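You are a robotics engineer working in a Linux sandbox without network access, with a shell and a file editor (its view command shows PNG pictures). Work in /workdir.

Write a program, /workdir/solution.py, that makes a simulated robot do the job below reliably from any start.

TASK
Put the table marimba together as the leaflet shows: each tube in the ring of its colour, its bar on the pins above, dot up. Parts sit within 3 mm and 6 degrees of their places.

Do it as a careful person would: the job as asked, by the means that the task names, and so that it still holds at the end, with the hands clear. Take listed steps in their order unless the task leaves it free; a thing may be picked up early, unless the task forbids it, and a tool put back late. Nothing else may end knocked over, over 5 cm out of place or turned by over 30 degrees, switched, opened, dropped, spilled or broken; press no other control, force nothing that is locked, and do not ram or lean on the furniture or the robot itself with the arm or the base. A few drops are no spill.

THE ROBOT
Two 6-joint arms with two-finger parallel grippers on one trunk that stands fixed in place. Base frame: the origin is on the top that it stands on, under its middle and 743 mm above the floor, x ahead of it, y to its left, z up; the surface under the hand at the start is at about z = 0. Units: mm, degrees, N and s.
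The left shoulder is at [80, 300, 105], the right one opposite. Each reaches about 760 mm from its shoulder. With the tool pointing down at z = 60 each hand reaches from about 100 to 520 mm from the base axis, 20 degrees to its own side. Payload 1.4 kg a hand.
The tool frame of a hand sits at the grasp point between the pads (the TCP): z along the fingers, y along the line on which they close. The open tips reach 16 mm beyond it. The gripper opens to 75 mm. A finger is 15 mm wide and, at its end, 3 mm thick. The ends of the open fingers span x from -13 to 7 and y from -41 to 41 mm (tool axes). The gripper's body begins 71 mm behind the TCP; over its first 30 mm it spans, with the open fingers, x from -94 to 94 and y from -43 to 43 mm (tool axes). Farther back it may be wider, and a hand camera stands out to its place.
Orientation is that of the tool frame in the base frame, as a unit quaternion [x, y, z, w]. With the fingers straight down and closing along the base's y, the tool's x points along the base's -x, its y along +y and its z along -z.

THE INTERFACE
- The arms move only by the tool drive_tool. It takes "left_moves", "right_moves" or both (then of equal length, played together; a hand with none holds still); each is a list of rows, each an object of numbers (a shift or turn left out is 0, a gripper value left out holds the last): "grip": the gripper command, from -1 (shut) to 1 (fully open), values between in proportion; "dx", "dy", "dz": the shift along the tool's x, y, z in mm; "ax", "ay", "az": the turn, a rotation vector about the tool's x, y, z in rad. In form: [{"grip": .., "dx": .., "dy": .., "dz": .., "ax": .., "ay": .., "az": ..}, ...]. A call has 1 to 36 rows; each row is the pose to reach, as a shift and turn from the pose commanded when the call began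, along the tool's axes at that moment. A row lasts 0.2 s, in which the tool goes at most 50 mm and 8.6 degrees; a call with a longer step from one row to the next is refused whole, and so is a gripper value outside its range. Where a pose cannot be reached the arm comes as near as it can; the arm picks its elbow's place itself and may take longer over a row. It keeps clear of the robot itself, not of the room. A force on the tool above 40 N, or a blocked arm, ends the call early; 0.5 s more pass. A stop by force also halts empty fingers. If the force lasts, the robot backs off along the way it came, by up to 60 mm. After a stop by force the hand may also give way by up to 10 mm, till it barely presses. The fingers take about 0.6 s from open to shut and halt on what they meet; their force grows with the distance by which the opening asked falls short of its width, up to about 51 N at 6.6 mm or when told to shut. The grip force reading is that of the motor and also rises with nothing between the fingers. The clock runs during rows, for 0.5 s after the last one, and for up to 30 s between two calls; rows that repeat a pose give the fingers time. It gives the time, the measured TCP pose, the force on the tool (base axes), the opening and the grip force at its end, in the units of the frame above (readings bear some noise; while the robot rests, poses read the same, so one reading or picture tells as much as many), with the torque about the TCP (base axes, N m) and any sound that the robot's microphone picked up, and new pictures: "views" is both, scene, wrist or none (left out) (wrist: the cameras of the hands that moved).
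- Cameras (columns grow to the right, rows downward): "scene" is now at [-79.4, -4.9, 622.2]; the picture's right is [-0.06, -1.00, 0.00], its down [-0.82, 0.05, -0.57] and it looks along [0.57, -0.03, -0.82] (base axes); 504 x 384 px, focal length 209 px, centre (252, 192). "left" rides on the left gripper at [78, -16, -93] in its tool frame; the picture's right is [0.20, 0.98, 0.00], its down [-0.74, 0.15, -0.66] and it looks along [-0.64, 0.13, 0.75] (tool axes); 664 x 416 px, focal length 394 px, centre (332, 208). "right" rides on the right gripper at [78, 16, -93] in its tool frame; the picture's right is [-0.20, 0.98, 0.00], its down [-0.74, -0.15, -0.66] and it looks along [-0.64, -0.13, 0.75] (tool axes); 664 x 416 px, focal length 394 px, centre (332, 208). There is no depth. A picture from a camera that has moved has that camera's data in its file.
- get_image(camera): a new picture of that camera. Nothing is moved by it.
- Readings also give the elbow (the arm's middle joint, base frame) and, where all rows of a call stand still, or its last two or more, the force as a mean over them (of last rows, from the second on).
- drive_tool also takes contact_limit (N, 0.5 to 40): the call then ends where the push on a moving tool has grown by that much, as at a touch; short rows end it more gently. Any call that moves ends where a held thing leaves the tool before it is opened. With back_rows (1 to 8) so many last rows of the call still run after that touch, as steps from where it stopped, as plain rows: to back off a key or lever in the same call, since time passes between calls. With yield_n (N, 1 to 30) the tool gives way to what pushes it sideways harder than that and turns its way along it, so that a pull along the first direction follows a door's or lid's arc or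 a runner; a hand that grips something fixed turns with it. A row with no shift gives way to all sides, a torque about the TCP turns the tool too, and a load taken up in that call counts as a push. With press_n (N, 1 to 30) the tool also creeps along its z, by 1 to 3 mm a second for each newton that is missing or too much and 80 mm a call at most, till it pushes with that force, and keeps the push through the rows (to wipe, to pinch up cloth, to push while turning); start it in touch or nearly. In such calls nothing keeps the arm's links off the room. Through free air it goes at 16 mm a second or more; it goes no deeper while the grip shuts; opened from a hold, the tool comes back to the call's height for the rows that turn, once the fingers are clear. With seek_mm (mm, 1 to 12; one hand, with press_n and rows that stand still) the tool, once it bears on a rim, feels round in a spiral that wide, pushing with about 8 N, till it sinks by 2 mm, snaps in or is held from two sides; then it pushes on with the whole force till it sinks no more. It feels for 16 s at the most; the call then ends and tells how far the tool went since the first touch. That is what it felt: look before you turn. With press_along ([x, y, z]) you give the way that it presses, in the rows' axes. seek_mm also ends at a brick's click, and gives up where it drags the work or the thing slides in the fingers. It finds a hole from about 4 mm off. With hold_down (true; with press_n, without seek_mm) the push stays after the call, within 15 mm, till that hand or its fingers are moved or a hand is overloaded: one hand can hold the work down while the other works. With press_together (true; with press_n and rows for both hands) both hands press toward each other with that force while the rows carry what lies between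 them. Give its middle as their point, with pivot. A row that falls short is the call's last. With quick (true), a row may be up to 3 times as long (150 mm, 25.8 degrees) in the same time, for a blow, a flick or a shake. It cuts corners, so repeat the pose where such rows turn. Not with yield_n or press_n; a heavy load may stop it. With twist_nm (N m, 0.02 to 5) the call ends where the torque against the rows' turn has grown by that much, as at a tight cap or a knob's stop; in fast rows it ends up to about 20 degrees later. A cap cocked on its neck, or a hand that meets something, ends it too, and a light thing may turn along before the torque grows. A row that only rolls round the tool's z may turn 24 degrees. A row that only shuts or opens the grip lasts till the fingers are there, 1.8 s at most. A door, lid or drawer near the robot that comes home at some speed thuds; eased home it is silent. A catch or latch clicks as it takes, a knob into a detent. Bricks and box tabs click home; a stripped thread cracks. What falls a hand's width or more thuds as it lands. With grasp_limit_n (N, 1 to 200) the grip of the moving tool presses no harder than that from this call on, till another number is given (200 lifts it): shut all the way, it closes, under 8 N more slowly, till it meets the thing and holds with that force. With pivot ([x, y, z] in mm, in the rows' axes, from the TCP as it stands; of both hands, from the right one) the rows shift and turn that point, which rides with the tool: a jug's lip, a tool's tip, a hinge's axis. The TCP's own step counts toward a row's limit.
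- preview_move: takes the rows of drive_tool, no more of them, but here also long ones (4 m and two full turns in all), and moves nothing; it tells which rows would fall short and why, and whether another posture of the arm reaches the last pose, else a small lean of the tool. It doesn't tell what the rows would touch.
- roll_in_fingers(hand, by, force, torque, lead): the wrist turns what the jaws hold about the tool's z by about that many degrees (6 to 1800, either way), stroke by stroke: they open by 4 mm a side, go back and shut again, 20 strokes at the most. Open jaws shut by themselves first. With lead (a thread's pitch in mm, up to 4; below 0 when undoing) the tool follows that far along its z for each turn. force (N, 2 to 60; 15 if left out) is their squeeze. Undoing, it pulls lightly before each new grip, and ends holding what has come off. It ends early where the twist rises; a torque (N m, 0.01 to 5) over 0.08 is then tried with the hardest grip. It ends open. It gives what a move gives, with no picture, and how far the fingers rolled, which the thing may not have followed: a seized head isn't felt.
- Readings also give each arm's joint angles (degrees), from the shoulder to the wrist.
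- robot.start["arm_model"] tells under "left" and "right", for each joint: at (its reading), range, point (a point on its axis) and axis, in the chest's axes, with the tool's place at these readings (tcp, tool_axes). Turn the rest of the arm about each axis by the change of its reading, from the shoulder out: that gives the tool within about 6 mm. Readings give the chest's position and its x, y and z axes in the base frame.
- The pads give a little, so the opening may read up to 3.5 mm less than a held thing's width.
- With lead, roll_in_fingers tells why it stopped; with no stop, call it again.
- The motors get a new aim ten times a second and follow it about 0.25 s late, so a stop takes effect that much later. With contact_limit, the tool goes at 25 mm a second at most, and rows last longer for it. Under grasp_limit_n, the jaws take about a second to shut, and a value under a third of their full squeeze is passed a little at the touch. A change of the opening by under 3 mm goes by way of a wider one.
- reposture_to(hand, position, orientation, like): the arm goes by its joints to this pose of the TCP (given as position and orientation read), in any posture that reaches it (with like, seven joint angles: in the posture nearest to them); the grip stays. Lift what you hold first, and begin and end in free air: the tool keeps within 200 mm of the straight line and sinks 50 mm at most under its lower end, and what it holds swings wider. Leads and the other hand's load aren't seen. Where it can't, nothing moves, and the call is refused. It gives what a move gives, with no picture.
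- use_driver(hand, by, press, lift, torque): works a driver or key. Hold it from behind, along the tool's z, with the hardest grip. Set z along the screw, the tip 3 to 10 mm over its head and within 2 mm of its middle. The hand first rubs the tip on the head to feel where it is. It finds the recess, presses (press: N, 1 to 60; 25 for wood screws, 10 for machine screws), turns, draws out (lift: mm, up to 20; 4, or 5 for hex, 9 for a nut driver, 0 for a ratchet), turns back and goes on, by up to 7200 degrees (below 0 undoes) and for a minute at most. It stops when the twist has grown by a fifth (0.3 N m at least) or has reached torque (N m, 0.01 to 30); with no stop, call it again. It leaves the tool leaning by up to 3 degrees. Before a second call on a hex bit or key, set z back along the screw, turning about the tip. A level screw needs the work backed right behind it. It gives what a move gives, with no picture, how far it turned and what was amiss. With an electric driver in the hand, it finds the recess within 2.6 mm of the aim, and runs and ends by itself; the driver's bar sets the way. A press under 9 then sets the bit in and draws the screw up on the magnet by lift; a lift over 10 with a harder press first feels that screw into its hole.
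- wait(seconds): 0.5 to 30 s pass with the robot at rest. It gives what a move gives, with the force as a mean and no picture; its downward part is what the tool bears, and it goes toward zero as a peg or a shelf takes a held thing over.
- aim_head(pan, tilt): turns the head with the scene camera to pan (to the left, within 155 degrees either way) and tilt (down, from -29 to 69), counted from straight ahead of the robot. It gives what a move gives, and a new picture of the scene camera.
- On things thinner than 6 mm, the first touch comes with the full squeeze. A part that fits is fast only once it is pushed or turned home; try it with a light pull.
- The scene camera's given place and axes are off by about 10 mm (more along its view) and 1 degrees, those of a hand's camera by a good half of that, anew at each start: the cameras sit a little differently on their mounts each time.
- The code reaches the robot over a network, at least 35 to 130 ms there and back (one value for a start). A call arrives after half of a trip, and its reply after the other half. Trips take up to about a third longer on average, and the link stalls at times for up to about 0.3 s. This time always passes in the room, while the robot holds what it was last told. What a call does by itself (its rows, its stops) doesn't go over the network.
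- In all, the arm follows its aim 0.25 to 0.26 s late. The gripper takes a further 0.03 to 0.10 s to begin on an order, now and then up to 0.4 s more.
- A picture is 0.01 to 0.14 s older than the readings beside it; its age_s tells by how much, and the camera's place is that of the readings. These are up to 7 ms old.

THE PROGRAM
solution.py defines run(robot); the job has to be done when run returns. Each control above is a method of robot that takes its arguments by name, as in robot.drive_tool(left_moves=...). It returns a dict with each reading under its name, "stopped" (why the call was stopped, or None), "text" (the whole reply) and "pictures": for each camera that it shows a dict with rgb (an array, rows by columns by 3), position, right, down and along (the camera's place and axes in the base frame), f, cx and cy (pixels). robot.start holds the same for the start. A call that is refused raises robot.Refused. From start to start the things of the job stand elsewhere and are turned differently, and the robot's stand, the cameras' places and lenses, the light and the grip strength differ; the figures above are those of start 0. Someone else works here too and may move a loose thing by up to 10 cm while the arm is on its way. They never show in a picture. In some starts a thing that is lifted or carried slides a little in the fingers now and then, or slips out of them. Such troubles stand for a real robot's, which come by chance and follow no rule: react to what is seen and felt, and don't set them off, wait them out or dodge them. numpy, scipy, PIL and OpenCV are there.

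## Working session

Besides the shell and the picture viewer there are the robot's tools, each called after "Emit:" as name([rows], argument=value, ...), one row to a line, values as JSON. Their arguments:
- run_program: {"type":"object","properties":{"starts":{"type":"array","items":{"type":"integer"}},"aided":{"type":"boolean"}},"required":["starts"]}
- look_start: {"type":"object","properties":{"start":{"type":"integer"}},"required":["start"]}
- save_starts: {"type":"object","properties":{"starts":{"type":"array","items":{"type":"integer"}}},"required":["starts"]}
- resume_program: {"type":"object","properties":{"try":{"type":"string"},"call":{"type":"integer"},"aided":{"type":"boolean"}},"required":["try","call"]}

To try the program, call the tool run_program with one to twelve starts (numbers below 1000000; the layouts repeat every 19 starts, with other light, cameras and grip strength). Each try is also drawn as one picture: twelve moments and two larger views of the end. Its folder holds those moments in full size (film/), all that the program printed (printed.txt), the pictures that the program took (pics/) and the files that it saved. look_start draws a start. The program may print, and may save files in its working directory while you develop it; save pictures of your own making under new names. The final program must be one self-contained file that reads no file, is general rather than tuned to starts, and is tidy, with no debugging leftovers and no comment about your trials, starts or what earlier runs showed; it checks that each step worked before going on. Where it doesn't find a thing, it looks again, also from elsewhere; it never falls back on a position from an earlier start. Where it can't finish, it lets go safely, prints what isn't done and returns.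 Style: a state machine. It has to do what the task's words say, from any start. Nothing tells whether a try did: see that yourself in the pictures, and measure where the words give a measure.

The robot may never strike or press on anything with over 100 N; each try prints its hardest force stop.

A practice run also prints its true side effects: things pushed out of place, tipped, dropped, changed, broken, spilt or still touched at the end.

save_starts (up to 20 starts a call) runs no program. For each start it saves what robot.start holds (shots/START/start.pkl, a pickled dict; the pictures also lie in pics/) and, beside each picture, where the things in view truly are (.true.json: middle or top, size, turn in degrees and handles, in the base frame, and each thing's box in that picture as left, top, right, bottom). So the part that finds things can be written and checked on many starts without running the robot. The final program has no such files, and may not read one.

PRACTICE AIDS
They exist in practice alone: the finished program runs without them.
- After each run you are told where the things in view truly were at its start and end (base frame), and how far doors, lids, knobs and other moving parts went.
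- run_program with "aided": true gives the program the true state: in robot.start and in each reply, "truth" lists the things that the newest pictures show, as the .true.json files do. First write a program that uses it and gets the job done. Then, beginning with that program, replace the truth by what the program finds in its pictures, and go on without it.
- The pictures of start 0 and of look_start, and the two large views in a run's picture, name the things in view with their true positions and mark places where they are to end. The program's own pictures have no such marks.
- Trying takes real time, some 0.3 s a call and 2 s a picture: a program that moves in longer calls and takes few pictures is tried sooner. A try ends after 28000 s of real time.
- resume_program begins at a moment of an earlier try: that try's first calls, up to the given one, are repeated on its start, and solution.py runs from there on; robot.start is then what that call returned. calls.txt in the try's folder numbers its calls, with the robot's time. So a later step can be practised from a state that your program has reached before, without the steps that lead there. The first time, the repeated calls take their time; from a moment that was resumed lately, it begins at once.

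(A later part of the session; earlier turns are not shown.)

```bash
cd /workdir && ls && wc -l src/*.py && cat dev/mk.sh && ls dev runs | head -100
```

```text
__pycache__
dev
pics
runs
shots
solution.py
src
start0
view
  179 src/10_geometry.py
  231 src/20_fit.py
  134 src/30_models.py
  134 src/35_detect.py
   68 src/37_table.py
   74 src/40_chain.py
   66 src/45_belief.py
  129 src/47_things.py
  165 src/50_arm.py
  119 src/55_plan.py
  130 src/60_workplace.py
  163 src/65_planner.py
  343 src/70_job.py
 1935 total
#!/bin/bash
# usage: mk.sh extra.py ...
cd /workdir; cat src/*.py "$@" > solution.py; python -m py_compile solution.py && wc -l solution.py
dev:
_all.py
base.py
cal1.py
cal2.py
col.pkl
col1.py
crop.py
d1.py
d2.py
data.py
dim1.py
dim2.py
dim3.py
dim4.py
e1.py
e2.py
e3.py
e4.py
e5.py
e6.py
f1.py
fake.py
feas.py
feas2.py
fing1.py
fing2.py
fing3.py
grid.py
h1.py
k1.py
k2.py
kin.py
lab.pkl
lab1.py
layouts.py
lib.py
mk.sh
mont.py
pl1.py
plot.py
sfm1.py
sfm2.py
t1.py
t2.py
t3.py
t4.py
tb1.py
tb2.py
top.py
v1.py
v2.py
vis0.py

runs:
002_start1
003_start0
004_start2
005_start4
006_start4
007_start18
007_start7
008_start13
008_start37
009_start13
009_start37
010_start13
011_start18
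012_start18
015_start12
015_start17
015_start2
016_start12
016_start17
016_start19
016_start2
016_start22
016_start29
016_start34
016_start8
```

```bash
cd /workdir && cat src/0*.py src/10*.py src/20*.py
```

```text
"""Puts the table marimba together: five tubes into their rings, then five bars onto their pins.

The arms' readings are off by degrees, so each step is steered by the hand's own camera: models of
the frame, the parts and the fingers are fitted to the edges in its pictures. Units: mm, degrees, N.
"""
import copy
import itertools
from collections import namedtuple

import cv2
import numpy as np
from scipy.linalg import block_diag
from scipy.spatial.transform import Rotation

X, Y, Z = np.eye(3)

# The leaflet's order, from the frame's red end to its blue end.
COLOURS = ("red", "orange", "yellow", "green", "blue")
TUBE_LENGTHS = (106.0, 94.0, 79.0, 70.0, 62.0)
BAR_LENGTHS = (190.0, 179.0, 168.0, 157.0, 146.0)

# The frame: origin on the table under its middle, x from the red end to the blue end.
PITCH, SHELF_Z, RAIL_Z, PIN_Z = 56.0, 126.0, 141.0, 162.0
RING_OUT, RING_IN, PIN_RADIUS, RAIL_HALF = 22.35, 16.4, 2.0, 5.3
SHELF_HALF, END_IN, END_OUT, END_HALF, END_Z = 65.7, 148.5, 164.0, 85.0, 139.0
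NODE = 0.276

# A tube: origin in the middle of its top, z up. A bar: origin in its dot, x along it, z up.
COLLAR_RADIUS, COLLAR_HEIGHT, TUBE_RADIUS, BORE_RADIUS = 18.0, 13.5, 15.0, 11.7
BAR_HALF, BAR_THICK, DOT_RADIUS, HOLE_RADIUS = 18.0, 15.0, 12.0, 2.8
LEAFLET_WIDTH = 420.0


def unit(v):
    return v / np.maximum(np.linalg.norm(v, axis=-1, keepdims=True), 1e-9)


def skew(v):
    return np.cross(np.eye(3), v)


def turn(axis, degrees):
    """The rotation, or the rotations, about a unit axis."""
    a, K = np.radians(degrees)[..., None, None], skew(axis)
    return np.eye(3) + np.sin(a) * K + (1 - np.cos(a)) * (K @ K)


def pose(position=(0, 0, 0), rotation=np.eye(3)):
    T = np.zeros(np.broadcast_shapes(np.shape(position)[:-1], np.shape(rotation)[:-2]) + (4, 4))
    T[..., :3, :3], T[..., :3, 3], T[..., 3, 3] = rotation, position, 1
    return T


def turned(axis, degrees):
    return pose(rotation=turn(axis, degrees))


def flat_pose(x, y, z, yaw=0.0):
    return pose(np.stack(np.broadcast_arrays(x, y, z), axis=-1), turn(Z, yaw))


def inverse(T):
    return np.linalg.inv(T)


def apply(T, points):
    points = np.asarray(points, float)
    shift = T[..., :3, 3] if points.ndim == 1 else T[..., None, :3, 3]
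    return points @ np.swapaxes(T[..., :3, :3], -1, -2) + shift


def yaw_of(T):
    return np.degrees(np.arctan2(T[..., 1, 0], T[..., 0, 0]))


def angle_between(a, b):
    return np.degrees(np.arccos(np.clip((unit(a) * unit(b)).sum(axis=-1), -1, 1)))


def wrap(degrees, period=360.0):
    return (degrees + period / 2) % period - period / 2


def screw_matrix(spin):
    a, K = max(np.linalg.norm(spin), 1e-4), skew(spin)
    return np.eye(3) + (1 - np.cos(a)) / a ** 2 * K + (a - np.sin(a)) / a ** 3 * (K @ K)


def from_twist(twist):
    """The pose that a screw motion (shift in mm, turn in rad) leads to."""
    return pose(screw_matrix(twist[3:]) @ twist[:3], Rotation.from_rotvec(twist[3:]).as_matrix())


def to_twist(T):
    spin = Rotation.from_matrix(T[:3, :3]).as_rotvec()
    return np.r_[np.linalg.solve(screw_matrix(spin), T[:3, 3]), spin]


def adjoint(T):
    """Carries a twist from the axes of T to those in which T is given."""
    A = np.zeros((6, 6))
    A[:3, :3] = A[3:, 3:] = T[:3, :3]
    A[:3, 3:] = skew(T[:3, 3]) @ T[:3, :3]
    return A


def spread(shift, degrees):
    """A twist's covariance from standard deviations (one for all axes, or three)."""
    return np.diag(np.r_[np.ones(3) * shift, np.ones(3) * np.radians(degrees)] ** 2)


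def carried(T, covariance):
    A = adjoint(T)
    return A @ covariance @ A.T


def densified(points, step):
    """A polyline with no step longer than the given one in any coordinate."""
    result = [np.array(points[:1], float)]
        n = max(1, int(np.ceil(np.abs(b - a).max() / step)))
        result.append(a + (b - a) * (np.arange(1, n + 1) / n)[:, None])
    return np.vstack(result)


# A box with its half sizes, or an upright cylinder within that box.
Solid = namedtuple("Solid", "pose half round", defaults=[False])


def box(low, high):
    low, high = np.array(low, float), np.array(high, float)
    return Solid(pose((low + high) / 2), (high - low) / 2)


def cylinder(x, y, low, high, radius):
    return Solid(pose((x, y, (low + high) / 2)), np.array([radius, radius, (high - low) / 2]), True)


def corners(solid):
    return apply(solid.pose, np.array(list(itertools.product((-1, 1), repeat=3))) * solid.half)


def moved(T, solids):
    return [solid._replace(pose=T @ solid.pose) for solid in solids]


def hidden(eye, points, solids, grown=-0.6):
    """Which of the points lie behind one of the solids."""
    result = np.zeros(len(points), bool)
    for solid in solids:
        T = inverse(solid.pose)
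        start, half = apply(T, eye), np.maximum(solid.half + grown, 0.1)
        ray = apply(T, points) - start
        ray[np.abs(ray) < 1e-9] = 1e-9
        t0, t1 = (-half - start) / ray, (half - start) / ray
        near, far = np.minimum(t0, t1).max(axis=1), np.maximum(t0, t1).min(axis=1)
        if solid.round:
            speed = (ray[:, :2] ** 2).sum(axis=1)
            middle = -(ray[:, :2] @ start[:2]) / speed
            within = np.sqrt(np.maximum(middle ** 2 - (start[:2] @ start[:2] - half[0] ** 2) / speed, 0))
            near, far = np.maximum(near, middle - within), np.minimum(far, middle + within)
        result |= (near < far) & (near < 1) & (far > 0)
    return result


def clearance(points, solids, enough=60.0):
    """Each point's distance from the nearest solid, below zero inside, and no more than enough."""
    flat = points.reshape(-1, 3)
    result = np.full(len(flat), enough)
    for solid in solids if len(flat) else ():
        d = (flat - solid.pose[:3, 3]) @ solid.pose[:3, :3]
        beyond = np.abs(d) - solid.half
        close = np.flatnonzero((beyond[:, 0] < enough) & (beyond[:, 1] < enough) & (beyond[:, 2] < enough))
        beyond = beyond[close]
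        if solid.round:
            beyond = np.c_[np.hypot(d[close, 0], d[close, 1]) - solid.half[0], beyond[:, 2]]
        distance = np.linalg.norm(np.maximum(beyond, 0), axis=1) + np.minimum(beyond.max(axis=1), 0)
        result[close] = np.minimum(result[close], distance)
    return result.reshape(points.shape[:-1])


# ---------------------------------------------------------------- fitting edge models to pictures

# Edges hold, for each sample: its place, the edge's direction, the way out of the thing's surface,
# the colour step (Lab, inside less outside; zero where any step will do) and the length it stands for.
Edges = namedtuple("Edges", "points along outward step length")
Fit = namedtuple("Fit", "pose information quality support")
LAB_WEIGHTS = np.array([0.6, 1.0, 1.0], np.float32)
ANY = np.zeros(3)
GOOD_FIT, SURE_FIT, SCENE_FIT, ENOUGH_EDGES = 0.55, 0.76, 0.42, 22.0


def edges(points, along, outward, step, length):
    n = len(points)
    columns = [np.broadcast_to(v, (n, 3)) for v in (points, along, outward, unit(step * LAB_WEIGHTS))]
    return Edges(*columns, np.full(n, length))


def joined(parts):
    return Edges(*(np.concatenate(column) for column in zip(*parts)))


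def chosen(model, keep):
    return Edges(*(column[keep] for column in model))


def placed(T, model):
    R = T[:3, :3].T
    return Edges(apply(T, model.points), model.along @ R, model.outward @ R, model.step, model.length)


def line(start, end, outward, step, spacing=4.0):
    start, end = np.array(start, float), np.array(end, float)
    length = np.linalg.norm(end - start)
    n = max(1, int(round(length / spacing)))
    points = start + (end - start) * ((np.arange(n) + 0.5) / n)[:, None]
    return edges(points, unit(end - start), outward, step, length / n)


def circle(centre, radius, step, n=36):
    a = np.arange(n) * 2 * np.pi / n
    out = np.stack([np.cos(a), np.sin(a), 0 * a], axis=1)
    return edges(np.array(centre) + radius * out, np.cross(Z, out), out, step, 2 * np.pi * radius / n)


def flanks(eye, x, y, low, high, radius, step, spacing):
    """The two outlines of an upright cylinder."""
    to_eye = np.array([eye[0] - x, eye[1] - y, 0.0])
    c = min(radius / max(np.linalg.norm(to_eye), 1e-6), 1.0)
    front = unit(to_eye)
    parts = []
    for side in (1, -1):
        out = c * front + side * np.sqrt(1 - c * c) * np.cross(Z, front)
        foot = np.array([x, y, 0.0]) + radius * out
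        parts.append(line(foot + low * Z, foot + high * Z, out, step, spacing))
    return joined(parts)


def to_lab(rgb):
    return cv2.cvtColor(np.asarray(rgb, np.float32) / 255, cv2.COLOR_RGB2Lab)


class Picture:
    """One picture with its lens. Poses handed to it are those of a thing in the camera's axes."""

    def __init__(self, shot):
        self.rgb = np.asarray(shot["rgb"])
        self.size = np.array(self.rgb.shape[1::-1])
        self.f, self.centre = shot["f"], np.array([shot["cx"], shot["cy"]]) - 0.5
        axes = np.array([shot["right"], shot["down"], shot["along"]]).T
        self.told = pose(shot["position"], Rotation.from_matrix(axes).as_matrix())
        self.lab = cv2.GaussianBlur(to_lab(self.rgb) * LAB_WEIGHTS, (0, 0), 0.6)
        self.blind = np.zeros(self.rgb.shape[:2], np.uint8)
        self._slopes = {}

    def project(self, Q):
        return self.f * Q[..., :2] / np.maximum(Q[..., 2:], 1.0) + self.centre

    def open_at(self, uv, border=3):
        inside = np.all((uv > border) & (uv < self.size - 1 - border), axis=-1)
        i = np.clip(uv, 0, self.size - 1).astype(int)
        return inside & (self.blind[i[..., 1], i[..., 0]] == 0)

    def covered(self, T, hulls, border=3):
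        """The mask of convex solids, each given by its corners."""
        mask = np.zeros_like(self.blind)
        for hull in hulls:
            Q = apply(T, hull)
            ahead, behind = Q[Q[:, 2] > 10, None], Q[Q[:, 2] <= 10]
            cuts = ahead + (behind - ahead) * (ahead[..., 2:] - 10) / (ahead[..., 2:] - behind[:, 2:])
            if len(ahead):
                uv = self.project(np.vstack([ahead[:, 0], cuts.reshape(-1, 3)]))
                cv2.fillConvexPoly(mask, cv2.convexHull(np.round(uv).astype(np.int32)), 1)
        return cv2.dilate(mask, np.ones((2 * border + 1,) * 2, np.uint8))

    def but(self, blind=None, lab=None):
        """A copy that is blind in more places, or has other colours."""
        other = copy.copy(self)
        other.blind = self.blind if blind is None else self.blind | blind
        other.lab = self.lab if lab is None else lab.astype(np.float32)
        other._slopes = {}
        return other

    def colours(self, uv):
        uv = np.asarray(uv, np.float32)
        return cv2.remap(self.lab, uv[..., 0], uv[..., 1], cv2.INTER_CUBIC, borderMode=cv2.BORDER_REPLICATE)

    def slopes(self, scale):
        """Colour gradients of bounded size, in a picture that is smaller by the scale."""
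        if scale not in self._slopes:
            small = cv2.resize(self.lab, None, fx=1 / scale, fy=1 / scale, interpolation=cv2.INTER_AREA)
            g = np.dstack([cv2.Sobel(small, cv2.CV_32F, 1, 0) / 4, cv2.Sobel(small, cv2.CV_32F, 0, 1) / 4])
            g /= np.sqrt((g * g).sum(axis=2, keepdims=True) + 12.0 ** 2)
            g[cv2.resize(self.blind, small.shape[1::-1], interpolation=cv2.INTER_NEAREST) > 0] = 0
            self._slopes[scale] = cv2.GaussianBlur(g, (0, 0), 0.7)
        return self._slopes[scale]

    def trace(self, model, T):
        """Where the samples fall, their normals, their weights and how they move with the pose."""
        Q = apply(T, model.points)
        uv = self.project(Q)
        tangent = (self.project(Q + 0.1 * model.along @ T[:3, :3].T) - uv) * 10
        outward = self.project(Q + 0.1 * model.outward @ T[:3, :3].T) - uv
        normal = unit(tangent[:, ::-1] * [-1, 1])
        normal *= np.where((normal * outward).sum(axis=1) < 0, -1, 1)[:, None]
        weight = np.minimum(np.linalg.norm(tangent, axis=1) * model.length / 6, 1.5) * (Q[:, 2] > 25)
        depth = np.maximum(Q[:, 2:], 1.0)
        du = self.f / depth * (X - Q[:, :1] / depth * Z)
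        dv = self.f / depth * (Y - Q[:, 1:2] / depth * Z)
        J = np.stack([np.hstack([du, np.cross(Q, du)]), np.hstack([dv, np.cross(Q, dv)])], axis=1)
        return uv, normal, weight, J

    def search(self, model, T, covariance, tries=80):
        """The pose within the uncertainty whose edges agree best with the picture's."""
        uv, _, weight, J = self.trace(model, T)
        keep = np.flatnonzero((weight > 0) & np.all(np.abs(uv - self.centre) < self.size / 2 + 30, axis=1))
        if len(keep) < 8:
            return T
        keep = keep[::1 + len(keep) // 350]
        model, J, share = chosen(model, keep), J[keep], weight[keep] / weight[keep].sum()
        root = np.linalg.cholesky(covariance + 1e-12 * np.eye(6))
        A = J @ root
        mean = np.einsum("n,nij->ij", share, A)
        reach = float(np.clip(2.7 * np.linalg.norm(mean, 2), 3, 110))
        rest = ((A - mean) * np.sqrt(share)[:, None, None]).reshape(-1, 6)
        _, sizes, ways = np.linalg.svd(rest, full_matrices=False)
        scale = 3 if reach > 40 and self.f > 300 else 2 if reach > 12 and self.f > 300 else 1
        pitch = 2.2 * scale
        while np.prod(2 * np.round(2.2 * sizes / pitch) + 1) > 2 * tries:
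            pitch *= 1.15
        steps = [np.arange(-round(2.2 * s / pitch), round(2.2 * s / pitch) + 1) * pitch / max(s, 1e-6) for s in sizes]
        grid = np.array([g for g in itertools.product(*steps) if np.linalg.norm(g) < 2.9]) @ ways
        r = int(reach / scale) + 1
        slopes = np.pad(self.slopes(scale), ((2 * r, 2 * r), (2 * r, 2 * r), (0, 0)))
        shifts = np.dstack(np.meshgrid(np.arange(-r, r + 1), np.arange(-r, r + 1))) * float(scale)
        undo = np.linalg.pinv(mean)
        best = (-np.inf, None)
        for g in grid:
            g = g - undo @ (mean @ g)
            trial = from_twist(root @ g) @ T
            uv, normal, _, _ = self.trace(model, trial)
            kernel = -(normal[:, :, None] * model.step[:, None, :]).reshape(-1, 6) * share[:, None]
            corner = np.round((uv + 0.5) / scale - 0.5).astype(int) + r
            ok = np.all((corner >= 0) & (corner < np.array(slopes.shape[1::-1]) - 2 * r), axis=1)
            score = np.zeros((2 * r + 1, 2 * r + 1), np.float32)
            for (u, v), k in zip(corner[ok], kernel[ok].astype(np.float32)):
                score += slopes[v:v + 2 * r + 1, u:u + 2 * r + 1] @ k
            score = score * np.exp(-0.015 * (((shifts @ undo.T + g) ** 2).sum(axis=2)))
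            i = np.unravel_index(score.argmax(), score.shape)
            if score[i] > best[0]:
                best = (score[i], uv + shifts[i], trial)
        _, goal, trial = best
        prior = np.linalg.inv(root @ root.T)
        for _ in range(3):
            uv, _, _, J = self.trace(model, trial)
            H = np.einsum("n,nij,nik->jk", share, J, J) + prior
            b = np.einsum("n,nij,ni->j", share, J, goal - uv) - prior @ to_twist(trial @ inverse(T))
            trial = from_twist(np.linalg.solve(H, b)) @ trial
        return trial

    def nearest_edges(self, model, uv, normal, reach):
        """For each sample, the offset along its normal of the best colour step, and how good that is."""
        offsets = np.arange(-reach - 1.25, reach + 1.26, 0.5)
        spots = uv[:, None] + offsets[None, :, None] * normal[:, None]
        side = normal[:, None, ::-1] * [-1, 1]
        profile = (self.colours(spots) * 2 + self.colours(spots + side) + self.colours(spots - side)) / 4
        step = profile[:, :-3] - profile[:, 3:]
        offsets = offsets[:-3] + 0.75
        size = np.linalg.norm(step, axis=2)
        signed = np.any(model.step != 0, axis=1)[:, None]
        response = np.where(signed, np.einsum("nkc,nc->nk", step, model.step), 0.8 * size)
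        before, here, after = response[:, :-2], response[:, 1:-1], response[:, 2:]
        merit = np.clip(here / np.sqrt(size[:, 1:-1] ** 2 + 5.0 ** 2), 0, None) ** 1.5
        merit *= (here >= before) & (here > after)
        j = (merit * np.exp(-0.5 * (offsets[1:-1] / reach) ** 2)).argmax(axis=1)
        at = np.arange(len(j)), j
        fine = 0.25 * (before[at] - after[at]) / np.minimum(before[at] - 2 * here[at] + after[at], -1e-6)
        return offsets[1:-1][j] + np.clip(fine, -0.25, 0.25), merit[at]

    def refine(self, shape, T, prior_pose, covariance, reaches=(7, 5, 3, 2, 2)):
        """Pulls the model onto the picture's edges; shape(eye) gives the edges seen from a place."""
        prior = np.linalg.inv(covariance + 1e-12 * np.eye(6))
        fit = Fit(T, np.zeros((6, 6)), 0.0, 0.0)
        for reach in reaches:
            model = shape(inverse(T)[:3, 3])
            uv, normal, weight, _ = self.trace(model, T)
            keep = self.open_at(uv) & (weight > 0)
            if keep.sum() < 6:
                return Fit(T, np.zeros((6, 6)), 0.0, 0.0)
            model, uv, normal, weight = chosen(model, keep), uv[keep], normal[keep], weight[keep]
            offset, merit = self.nearest_edges(model, uv, normal, reach)
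            goal = uv + offset[:, None] * normal
            trust = np.clip(merit / 0.4, 0, 1) * (merit > 0.08)
            for width in (reach / 2, reach / 3, reach / 3):
                uv, _, _, J = self.trace(model, T)
                miss = ((goal - uv) * normal).sum(axis=1)
                J = np.einsum("ni,nij->nj", normal, J)
                w = weight * trust / (1 + (miss / width) ** 2) ** 2 / max(1.0, reach / 2)
                H = J.T @ (w[:, None] * J)
                b = J.T @ (w * miss) - prior @ to_twist(T @ inverse(prior_pose))
                T = from_twist(np.linalg.solve(H + prior, b)) @ T
            support = float((weight * trust * (np.abs(miss) < 1.0)).sum())
            fit = Fit(T, H, support / weight.sum(), support)
        return fit

    def find(self, shape, T, covariance, tries=80):
        """Fits a model whose pose is known as well as the covariance says (a twist in camera axes)."""
        start = self.search(shape(inverse(T)[:3, 3]), T, covariance, tries)
        fits = [self.refine(shape, s, T, covariance) for s in (start, T)]
        return max(fits, key=lambda fit: fit.support * fit.quality)cat: 'src/0*.py': No such file or directory
```

```bash
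cd /workdir && cat src/30*.py src/35*.py
```

```text
# ---------------------------------------------------------------- what the things look like

def lab_of(*rgb):
    return to_lab([[rgb]])[0, 0].astype(float)


PAINT = (lab_of(215, 55, 50), lab_of(240, 120, 55), lab_of(230, 195, 60), lab_of(55, 145, 95), lab_of(50, 90, 180))
TABLE, SHELF, OAK = lab_of(85, 115, 160), lab_of(195, 140, 100), lab_of(185, 110, 45)
ROSEWOOD, FELT, BAMBOO = lab_of(150, 80, 50), lab_of(70, 68, 72), lab_of(165, 145, 95)
CREAM, BORE, HOLE = lab_of(225, 195, 135), lab_of(85, 60, 25), lab_of(40, 20, 15)
BRASS_STEP, FELT_STEP = np.array([0.0, -0.45, 1.0]), np.array([-1.6, -0.5, -0.4])


def seat_x(i):
    return PITCH * (i - 2)


def rail_y(x):
    return NODE * np.interp(x, (-10 * PITCH, 10 * PITCH), (BAR_LENGTHS[2] + 110, BAR_LENGTHS[2] - 110))


def frame_solids():
    solids = [box((-END_IN, -SHELF_HALF, SHELF_Z - 14), (END_IN, SHELF_HALF, SHELF_Z))]
    for side in (1, -1):
        middle = side * (END_IN + END_OUT) / 2
        solids.append(Solid(pose((middle, 0, END_Z / 2)), np.array([(END_OUT - END_IN) / 2, END_HALF, END_Z / 2])))
        slant = np.degrees(np.arctan2(side * (rail_y(PITCH) - rail_y(0)), PITCH))
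        solids.append(Solid(flat_pose(0, side * rail_y(0), (SHELF_Z + RAIL_Z) / 2, slant),
                            np.array([END_IN + 2, RAIL_HALF, (RAIL_Z - SHELF_Z) / 2])))
    return solids


FRAME_SOLIDS = frame_solids()
PINS = [cylinder(seat_x(i), side * rail_y(seat_x(i)), RAIL_Z, PIN_Z, PIN_RADIUS) for i in range(5) for side in (1, -1)]


def frame_edges(eye):
    parts = []
    for i in range(5):
        centre = (seat_x(i), 0, SHELF_Z)
        parts.append(circle(centre, RING_OUT, PAINT[i] - SHELF))
        parts.append(circle(centre, RING_IN, SHELF - PAINT[i], 24))
        for side in (1, -1):
            parts.append(flanks(eye, seat_x(i), side * rail_y(seat_x(i)), RAIL_Z + 2, PIN_Z - 4,
                                PIN_RADIUS, BRASS_STEP, 2.5))
    for side in (1, -1):
        for face in (1, -1):
            ends = [(x, side * rail_y(x) + face * RAIL_HALF, RAIL_Z) for x in (-END_IN, END_IN)]
            parts.append(line(*ends, face * Y, FELT_STEP, 7))
        if side * eye[1] < SHELF_HALF:
            parts.append(line((-140, side * SHELF_HALF, SHELF_Z), (140, side * SHELF_HALF, SHELF_Z),
                              side * Y, SHELF - TABLE, 10))
        if side * eye[0] < END_OUT:
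            parts.append(line((side * END_OUT, -72, END_Z), (side * END_OUT, 72, END_Z), side * X, OAK - TABLE, 7))
    model = joined(parts)
    return chosen(model, ~hidden(eye, model.points, FRAME_SOLIDS))


def tube_edges(eye, i):
    length = TUBE_LENGTHS[i]
    parts = [circle(0 * Z, TUBE_RADIUS, CREAM - PAINT[i]), circle(0 * Z, BORE_RADIUS, BORE - CREAM)]
    parts = parts if unit(eye)[2] > 0.15 else []
    body = flanks(eye, 0, 0, 6 - length, -COLLAR_HEIGHT - 2, TUBE_RADIUS, ANY, 4)
    ray = eye - body.points
    past = body.points + ray * ((-COLLAR_HEIGHT - body.points[:, 2:]) / ray[:, 2:])
    parts.append(chosen(body, np.hypot(past[:, 0], past[:, 1]) > COLLAR_RADIUS + 1))
    parts.append(flanks(eye, 0, 0, 2.5 - COLLAR_HEIGHT, -2.5, COLLAR_RADIUS, ANY, 2))
    for z, facing in ((-0.4, -1), (0.4 - COLLAR_HEIGHT, 1)):
        ring = circle(z * Z, COLLAR_RADIUS - 0.5, ANY)
        parts.append(chosen(ring, facing * (ring.outward * unit(eye - ring.points)).sum(axis=1) > 0.15))
    return joined(parts)


def collar_swatch(eye):
    """Points on the paint of a tube's collar."""
    top, side = circle(0 * Z, COLLAR_RADIUS - 1.3, ANY), circle(-COLLAR_HEIGHT / 2 * Z, COLLAR_RADIUS, ANY, 72)
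    return np.vstack([top.points, side.points[side.outward @ unit(eye) > 0.2]])


DOT_SWATCH = circle(0 * Z, DOT_RADIUS / 2, ANY).points


def bar_edges(eye, i):
    half = np.array([BAR_LENGTHS[i] / 2, BAR_HALF])
    parts = [circle(0 * Z, DOT_RADIUS, PAINT[i] - ROSEWOOD)]
    for side in (1, -1):
        parts.append(circle(side * NODE * BAR_LENGTHS[i] * X, HOLE_RADIUS, HOLE - ROSEWOOD, 12))
        for k, (out, along) in enumerate(((side * X, Y), (side * Y, X))):
            middle = out * half[k] - (BAR_THICK - 1.1 if eye @ out > half[k] else 0) * Z
            parts.append(line(middle - along * (half[1 - k] - 3), middle + along * (half[1 - k] - 3), out, ANY, 4))
    return joined(parts)


# A finger's corners: x, distance outward from its pad, z.
FINGER = np.array([[6.8, 3.0, 15.4], [7.0, 7.6, -11.2], [7.0, 27.5, -58.8], [7.0, 27.5, -72.0],
                   [-4.1, 0.1, 15.8], [-16.6, 0.1, 2.0], [-50.9, 2.4, -35.7], [-98.0, 4.0, -52.0],
                   [7.2, -0.3, 15.7], [7.0, 0.0, -11.2], [7.0, 0.0, -72.0], [-29.0, 1.0, -11.2]])
FINGER_GREY = lab_of(62, 60, 64)


def finger(side, opening):
    return (FINGER + opening / 2 * Y) * [1, side, 1]


def finger_edges(opening):
    """The outline of the open fingers as their own camera sees it."""
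    parts = []
    for side in (1, -1):
        corner = finger(side, opening)
        for a, b, outward in ((0, 1, side * Y), (1, 2, side * Y), (4, 5, -X), (5, 6, -X), (0, 8, Z)):
            parts.append(line(0.88 * corner[a] + 0.12 * corner[b], 0.2 * corner[a] + 0.8 * corner[b], outward, -X, 2))
    return joined(parts)


def hand_hulls(opening):
    hulls = [corners(box((-94, -60, -80), (14, 60, -71)))]
    for side in (1, -1):
        corner = finger(side, opening)
        hulls += [corner[[0, 1, 4, 5, 8, 9, 11]], corner[[1, 2, 3, 6, 7, 9, 10, 11]]]
    return hulls


# Balls (x, y, z, radius) that cover a finger, with y counted outward from its pad, and the rest of the hand.
FINGER_BALLS = np.array([[4.5, 1.5, 13.5, 2.5], [-3, 1.5, 13.5, 2.5], [3, 2.5, 2, 4], [-12, 2.5, 1, 4], [2, 4, -12, 5],
                         [-25, 4, -14, 5], [-1, 9, -32, 9], [-42, 6, -35, 7], [-5, 15, -58, 14],
                         [-35, 13, -58, 13], [-65, 9, -52, 11], [-90, 7, -56, 10]])
HAND_BALLS = np.array([[x, y, -80, 20] for x in (-78, -44, -8) for y in (-26, 26)]
                      + [[-44, 0, -110, 32], [-44, 0, -150, 34], [15, -5, -108, 10], [50, -10, -105, 10],
                         [86, -17, -101, 22]], float)
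LINK_BALLS = {1: np.array([[0, 0, z, 45] for z in (130, 200, 264)], float),
              2: np.array([[-25, 0, z, 48] for z in (60, 125, 190)], float),
              3: np.array([[0, 0, 0, 45], [0, 0, 74, 38], [-50, 0, 74, 42]], float)}


# ---------------------------------------------------------------- finding things anywhere in a picture

# A tint is (log red/green, log blue/green), which light and shade leave much as it is.
PAINT_TINTS = np.array([[1.03, -0.15], [0.68, -0.70], [0.20, -1.0], [-0.68, -0.43], [-0.48, 0.52]])
CREAM_TINT, ROSEWOOD_TINT, SHELF_TINT = np.array([[0.12, -0.35], [0.55, -0.48], [0.37, -0.38]])


def tints(rgb):
    """The tint and, as a third value, the log of the brightness."""
    r, g, b = np.moveaxis(np.log(np.asarray(rgb, np.float32) + 8), -1, 0)
    return np.stack([r - g, b - g, (r + g + b) / 3], axis=-1)


def likeness(colours, tint, width):
    return np.exp(-0.5 * ((colours[..., :2] - tint) ** 2).sum(axis=-1) / width ** 2)


def woodiness(colours):
    return np.clip((colours[..., 0] - colours[..., 1] - 0.25) / 0.35, 0, 1) * (colours[..., 0] > 0.15)


def paints(colours):
    """How much each colour is like each of the five paints in hue, which glare leaves as it is."""
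    hues = [np.degrees(np.arctan2(c[..., 1], c[..., 0])) for c in (colours[..., None, :], PAINT_TINTS)]
    strength = np.clip(np.hypot(colours[..., :1], colours[..., 1:2]) / np.hypot(*PAINT_TINTS.T) * 2.5 - 0.5, 0, 1)
    return strength * np.exp(-0.5 * (wrap(hues[0] - hues[1]) / (12, 12, 13, 22, 28)) ** 2)


def paint_at(picture, T, points):
    """The index of the paint that most of the points show, or None."""
    uv = picture.project(apply(T, points))
    u, v = np.round(uv[picture.open_at(uv)]).astype(int).T
    votes = paints(tints(picture.rgb[v, u])).sum(axis=0)
    return int(votes.argmax()) if votes.max() > 0.3 * len(u) > 0 else None


class Overhead:
    """A picture redrawn as if seen from straight above, true to scale at one height."""

    def __init__(self, picture, camera, z, step=2.0):
        self.eye, self.step = camera[:3, 3], step
        reach = np.clip(1.9 * (self.eye[2] - z), 50, 850)
        span = np.arange(-reach, reach, step)
        x, y = np.meshgrid(self.eye[0] + span, self.eye[1] + span, indexing="ij")
        points = np.dstack([x, y, np.full_like(x, z)])
        Q = apply(inverse(camera), points)
        uv = picture.project(Q).astype(np.float32)
        seen = picture.open_at(uv) & (Q[..., 2] > 30) & (np.hypot(*np.meshgrid(span, span)) < reach)
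        left, top, width, height = cv2.boundingRect(seen.astype(np.uint8))
        crop = np.s_[top:top + max(height, 2), left:left + max(width, 2)]
        self.points, self.seen = points[crop], seen[crop].astype(np.float32)
        self.colours = cv2.remap(tints(picture.rgb), uv[crop], None, cv2.INTER_LINEAR)

    def ring(self, inner, outer, values=None):
        """Around each place, the mean colour or value between two radii; zero where most is unseen."""
        values = self.colours if values is None else values[..., None].astype(np.float32)
        span = self.step * np.arange(-int(outer / self.step) - 1, int(outer / self.step) + 2)
        radius = np.hypot(*np.meshgrid(span, span))
        kernel = np.clip(np.minimum(radius - inner, outer - radius) / self.step + 0.5, 0, 1)
        sums = cv2.filter2D(np.dstack([values * self.seen[..., None], self.seen]), -1, kernel / kernel.sum(),
                            borderType=cv2.BORDER_CONSTANT)
        return np.squeeze(sums[..., :-1] / np.maximum(sums[..., -1:], 0.1) * (sums[..., -1:] > 0.55))

    def at(self, values, xy):
        """The values at places on the plane; zero outside."""
        index = ((xy[..., :2] - self.points[0, 0, :2]) / self.step).astype(np.float32)
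        flat = index.reshape(len(index), -1, 2)
        return cv2.remap(values.astype(np.float32), flat[..., 1], flat[..., 0], cv2.INTER_LINEAR).reshape(xy.shape[:-1])

    def peaks(self, score, least, most=8):
        """The places of the best local maxima."""
        size = int(20 / self.step) | 1
        score = score.astype(np.float32)
        i, j = np.nonzero((score >= cv2.dilate(score, np.ones((size, size), np.uint8))) & (score > least))
        order = np.argsort(-score[i, j])[:most]
        return self.points[i[order], j[order]]

    def raised(self, point, z):
        """Where the ray through a place on the plane meets another height."""
        return self.eye + (point - self.eye) * (z - self.eye[2]) / (point[2] - self.eye[2])


def spot_tubes(picture, camera):
    """Guesses (colour index, pose) at standing tubes: a pale rim around a dark bore."""
    view = Overhead(picture, camera, np.mean(TUBE_LENGTHS))
    bore, rim = view.ring(-2, 9), view.ring(12, 14.5)
    score = np.clip(rim[..., 2] - bore[..., 2], 0, 1) * (bore[..., 2] > 0) * likeness(rim, CREAM_TINT, 0.3)
    for point in view.peaks(score, 0.25):
        for i, length in enumerate(TUBE_LENGTHS):
            T = pose(view.raised(point, length))
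            if paint_at(picture, inverse(camera) @ T, collar_swatch(view.eye - T[:3, 3])) == i:
                yield i, T


def spot_bars(picture, camera, z=BAR_THICK):
    """Guesses (colour index, pose) at bars that lie dot up: a disc of paint on a strip of wood."""
    view = Overhead(picture, camera, z)
    wood = woodiness(view.colours) * view.seen
    dot, around = view.ring(-2, 9), view.ring(14, 16.5)
    squares = (view.colours ** 2).sum(axis=-1)
    mottled = view.ring(-2, 9, squares) + view.ring(14, 16.5, squares) - (dot ** 2 + around ** 2).sum(axis=-1)
    contrast = ((dot - around) ** 2).sum(axis=-1)
    score = contrast / (contrast + np.abs(mottled) + 0.03) * view.ring(14, 16.5, wood) ** 2 * paints(dot).max(axis=-1)
    strip = np.array([(x, y, 0) for x in np.arange(-72, 73, 6.0) for y in (-27, -21, -15, -9, 9, 15, 21, 27)])
    for point in view.peaks(score * likeness(around, ROSEWOOD_TINT, 0.4), 0.15, 10):
        trials = flat_pose(*point, np.arange(0, 180, 2.0))
        agreement = view.at(wood - view.seen / 2, apply(trials, strip)) @ np.sign(BAR_HALF - np.abs(strip[:, 1]))
        T = trials[agreement.argmax()]
        yield paint_at(picture, inverse(camera) @ T, DOT_SWATCH), T


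def spot_frame(picture, camera, covered):
    """Guesses at the frame's pose: the row of coloured rings, or dots at the covered seats, on wood."""
    view, upper = (Overhead(picture, camera, z, 3.0) for z in (SHELF_Z, RAIL_Z + BAR_THICK))
    marks = []
    for i, tint in enumerate(PAINT_TINTS):
        plane, inner, outer = (upper, -3, DOT_RADIUS) if i in covered else (view, RING_IN, RING_OUT)
        paint = likeness(plane.colours, tint, 0.25)
        mark = np.clip(plane.ring(inner, outer, paint) - plane.ring(outer + 3, outer + 9, paint), 0, 0.4)
        marks.append(plane.at(cv2.dilate(mark, np.ones((3, 3), np.uint8)), view.points))
    wood = view.ring(-3, 45, woodiness(view.colours))
    marks = [((np.sqrt(mark) + 0.15) * wood).astype(np.float32) for mark in marks]
    best, best_yaw = np.zeros_like(wood), np.zeros_like(wood)
    for yaw in np.arange(0, 360, 3.0):
        shift = -turn(Z, yaw)[1::-1, 0] / view.step
        score = sum(cv2.warpAffine(mark, np.c_[np.eye(2), seat_x(i) * shift], mark.shape[::-1], flags=cv2.INTER_NEAREST)
                    for i, mark in enumerate(marks))
        best_yaw[score > best] = yaw
        best = np.maximum(best, score)
    for point in view.peaks(best, 1.0, 3):
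        i, j = np.round((point - view.points[0, 0])[:2] / view.step).astype(int)
        yield flat_pose(point[0], point[1], 0, best_yaw[i, j])
```

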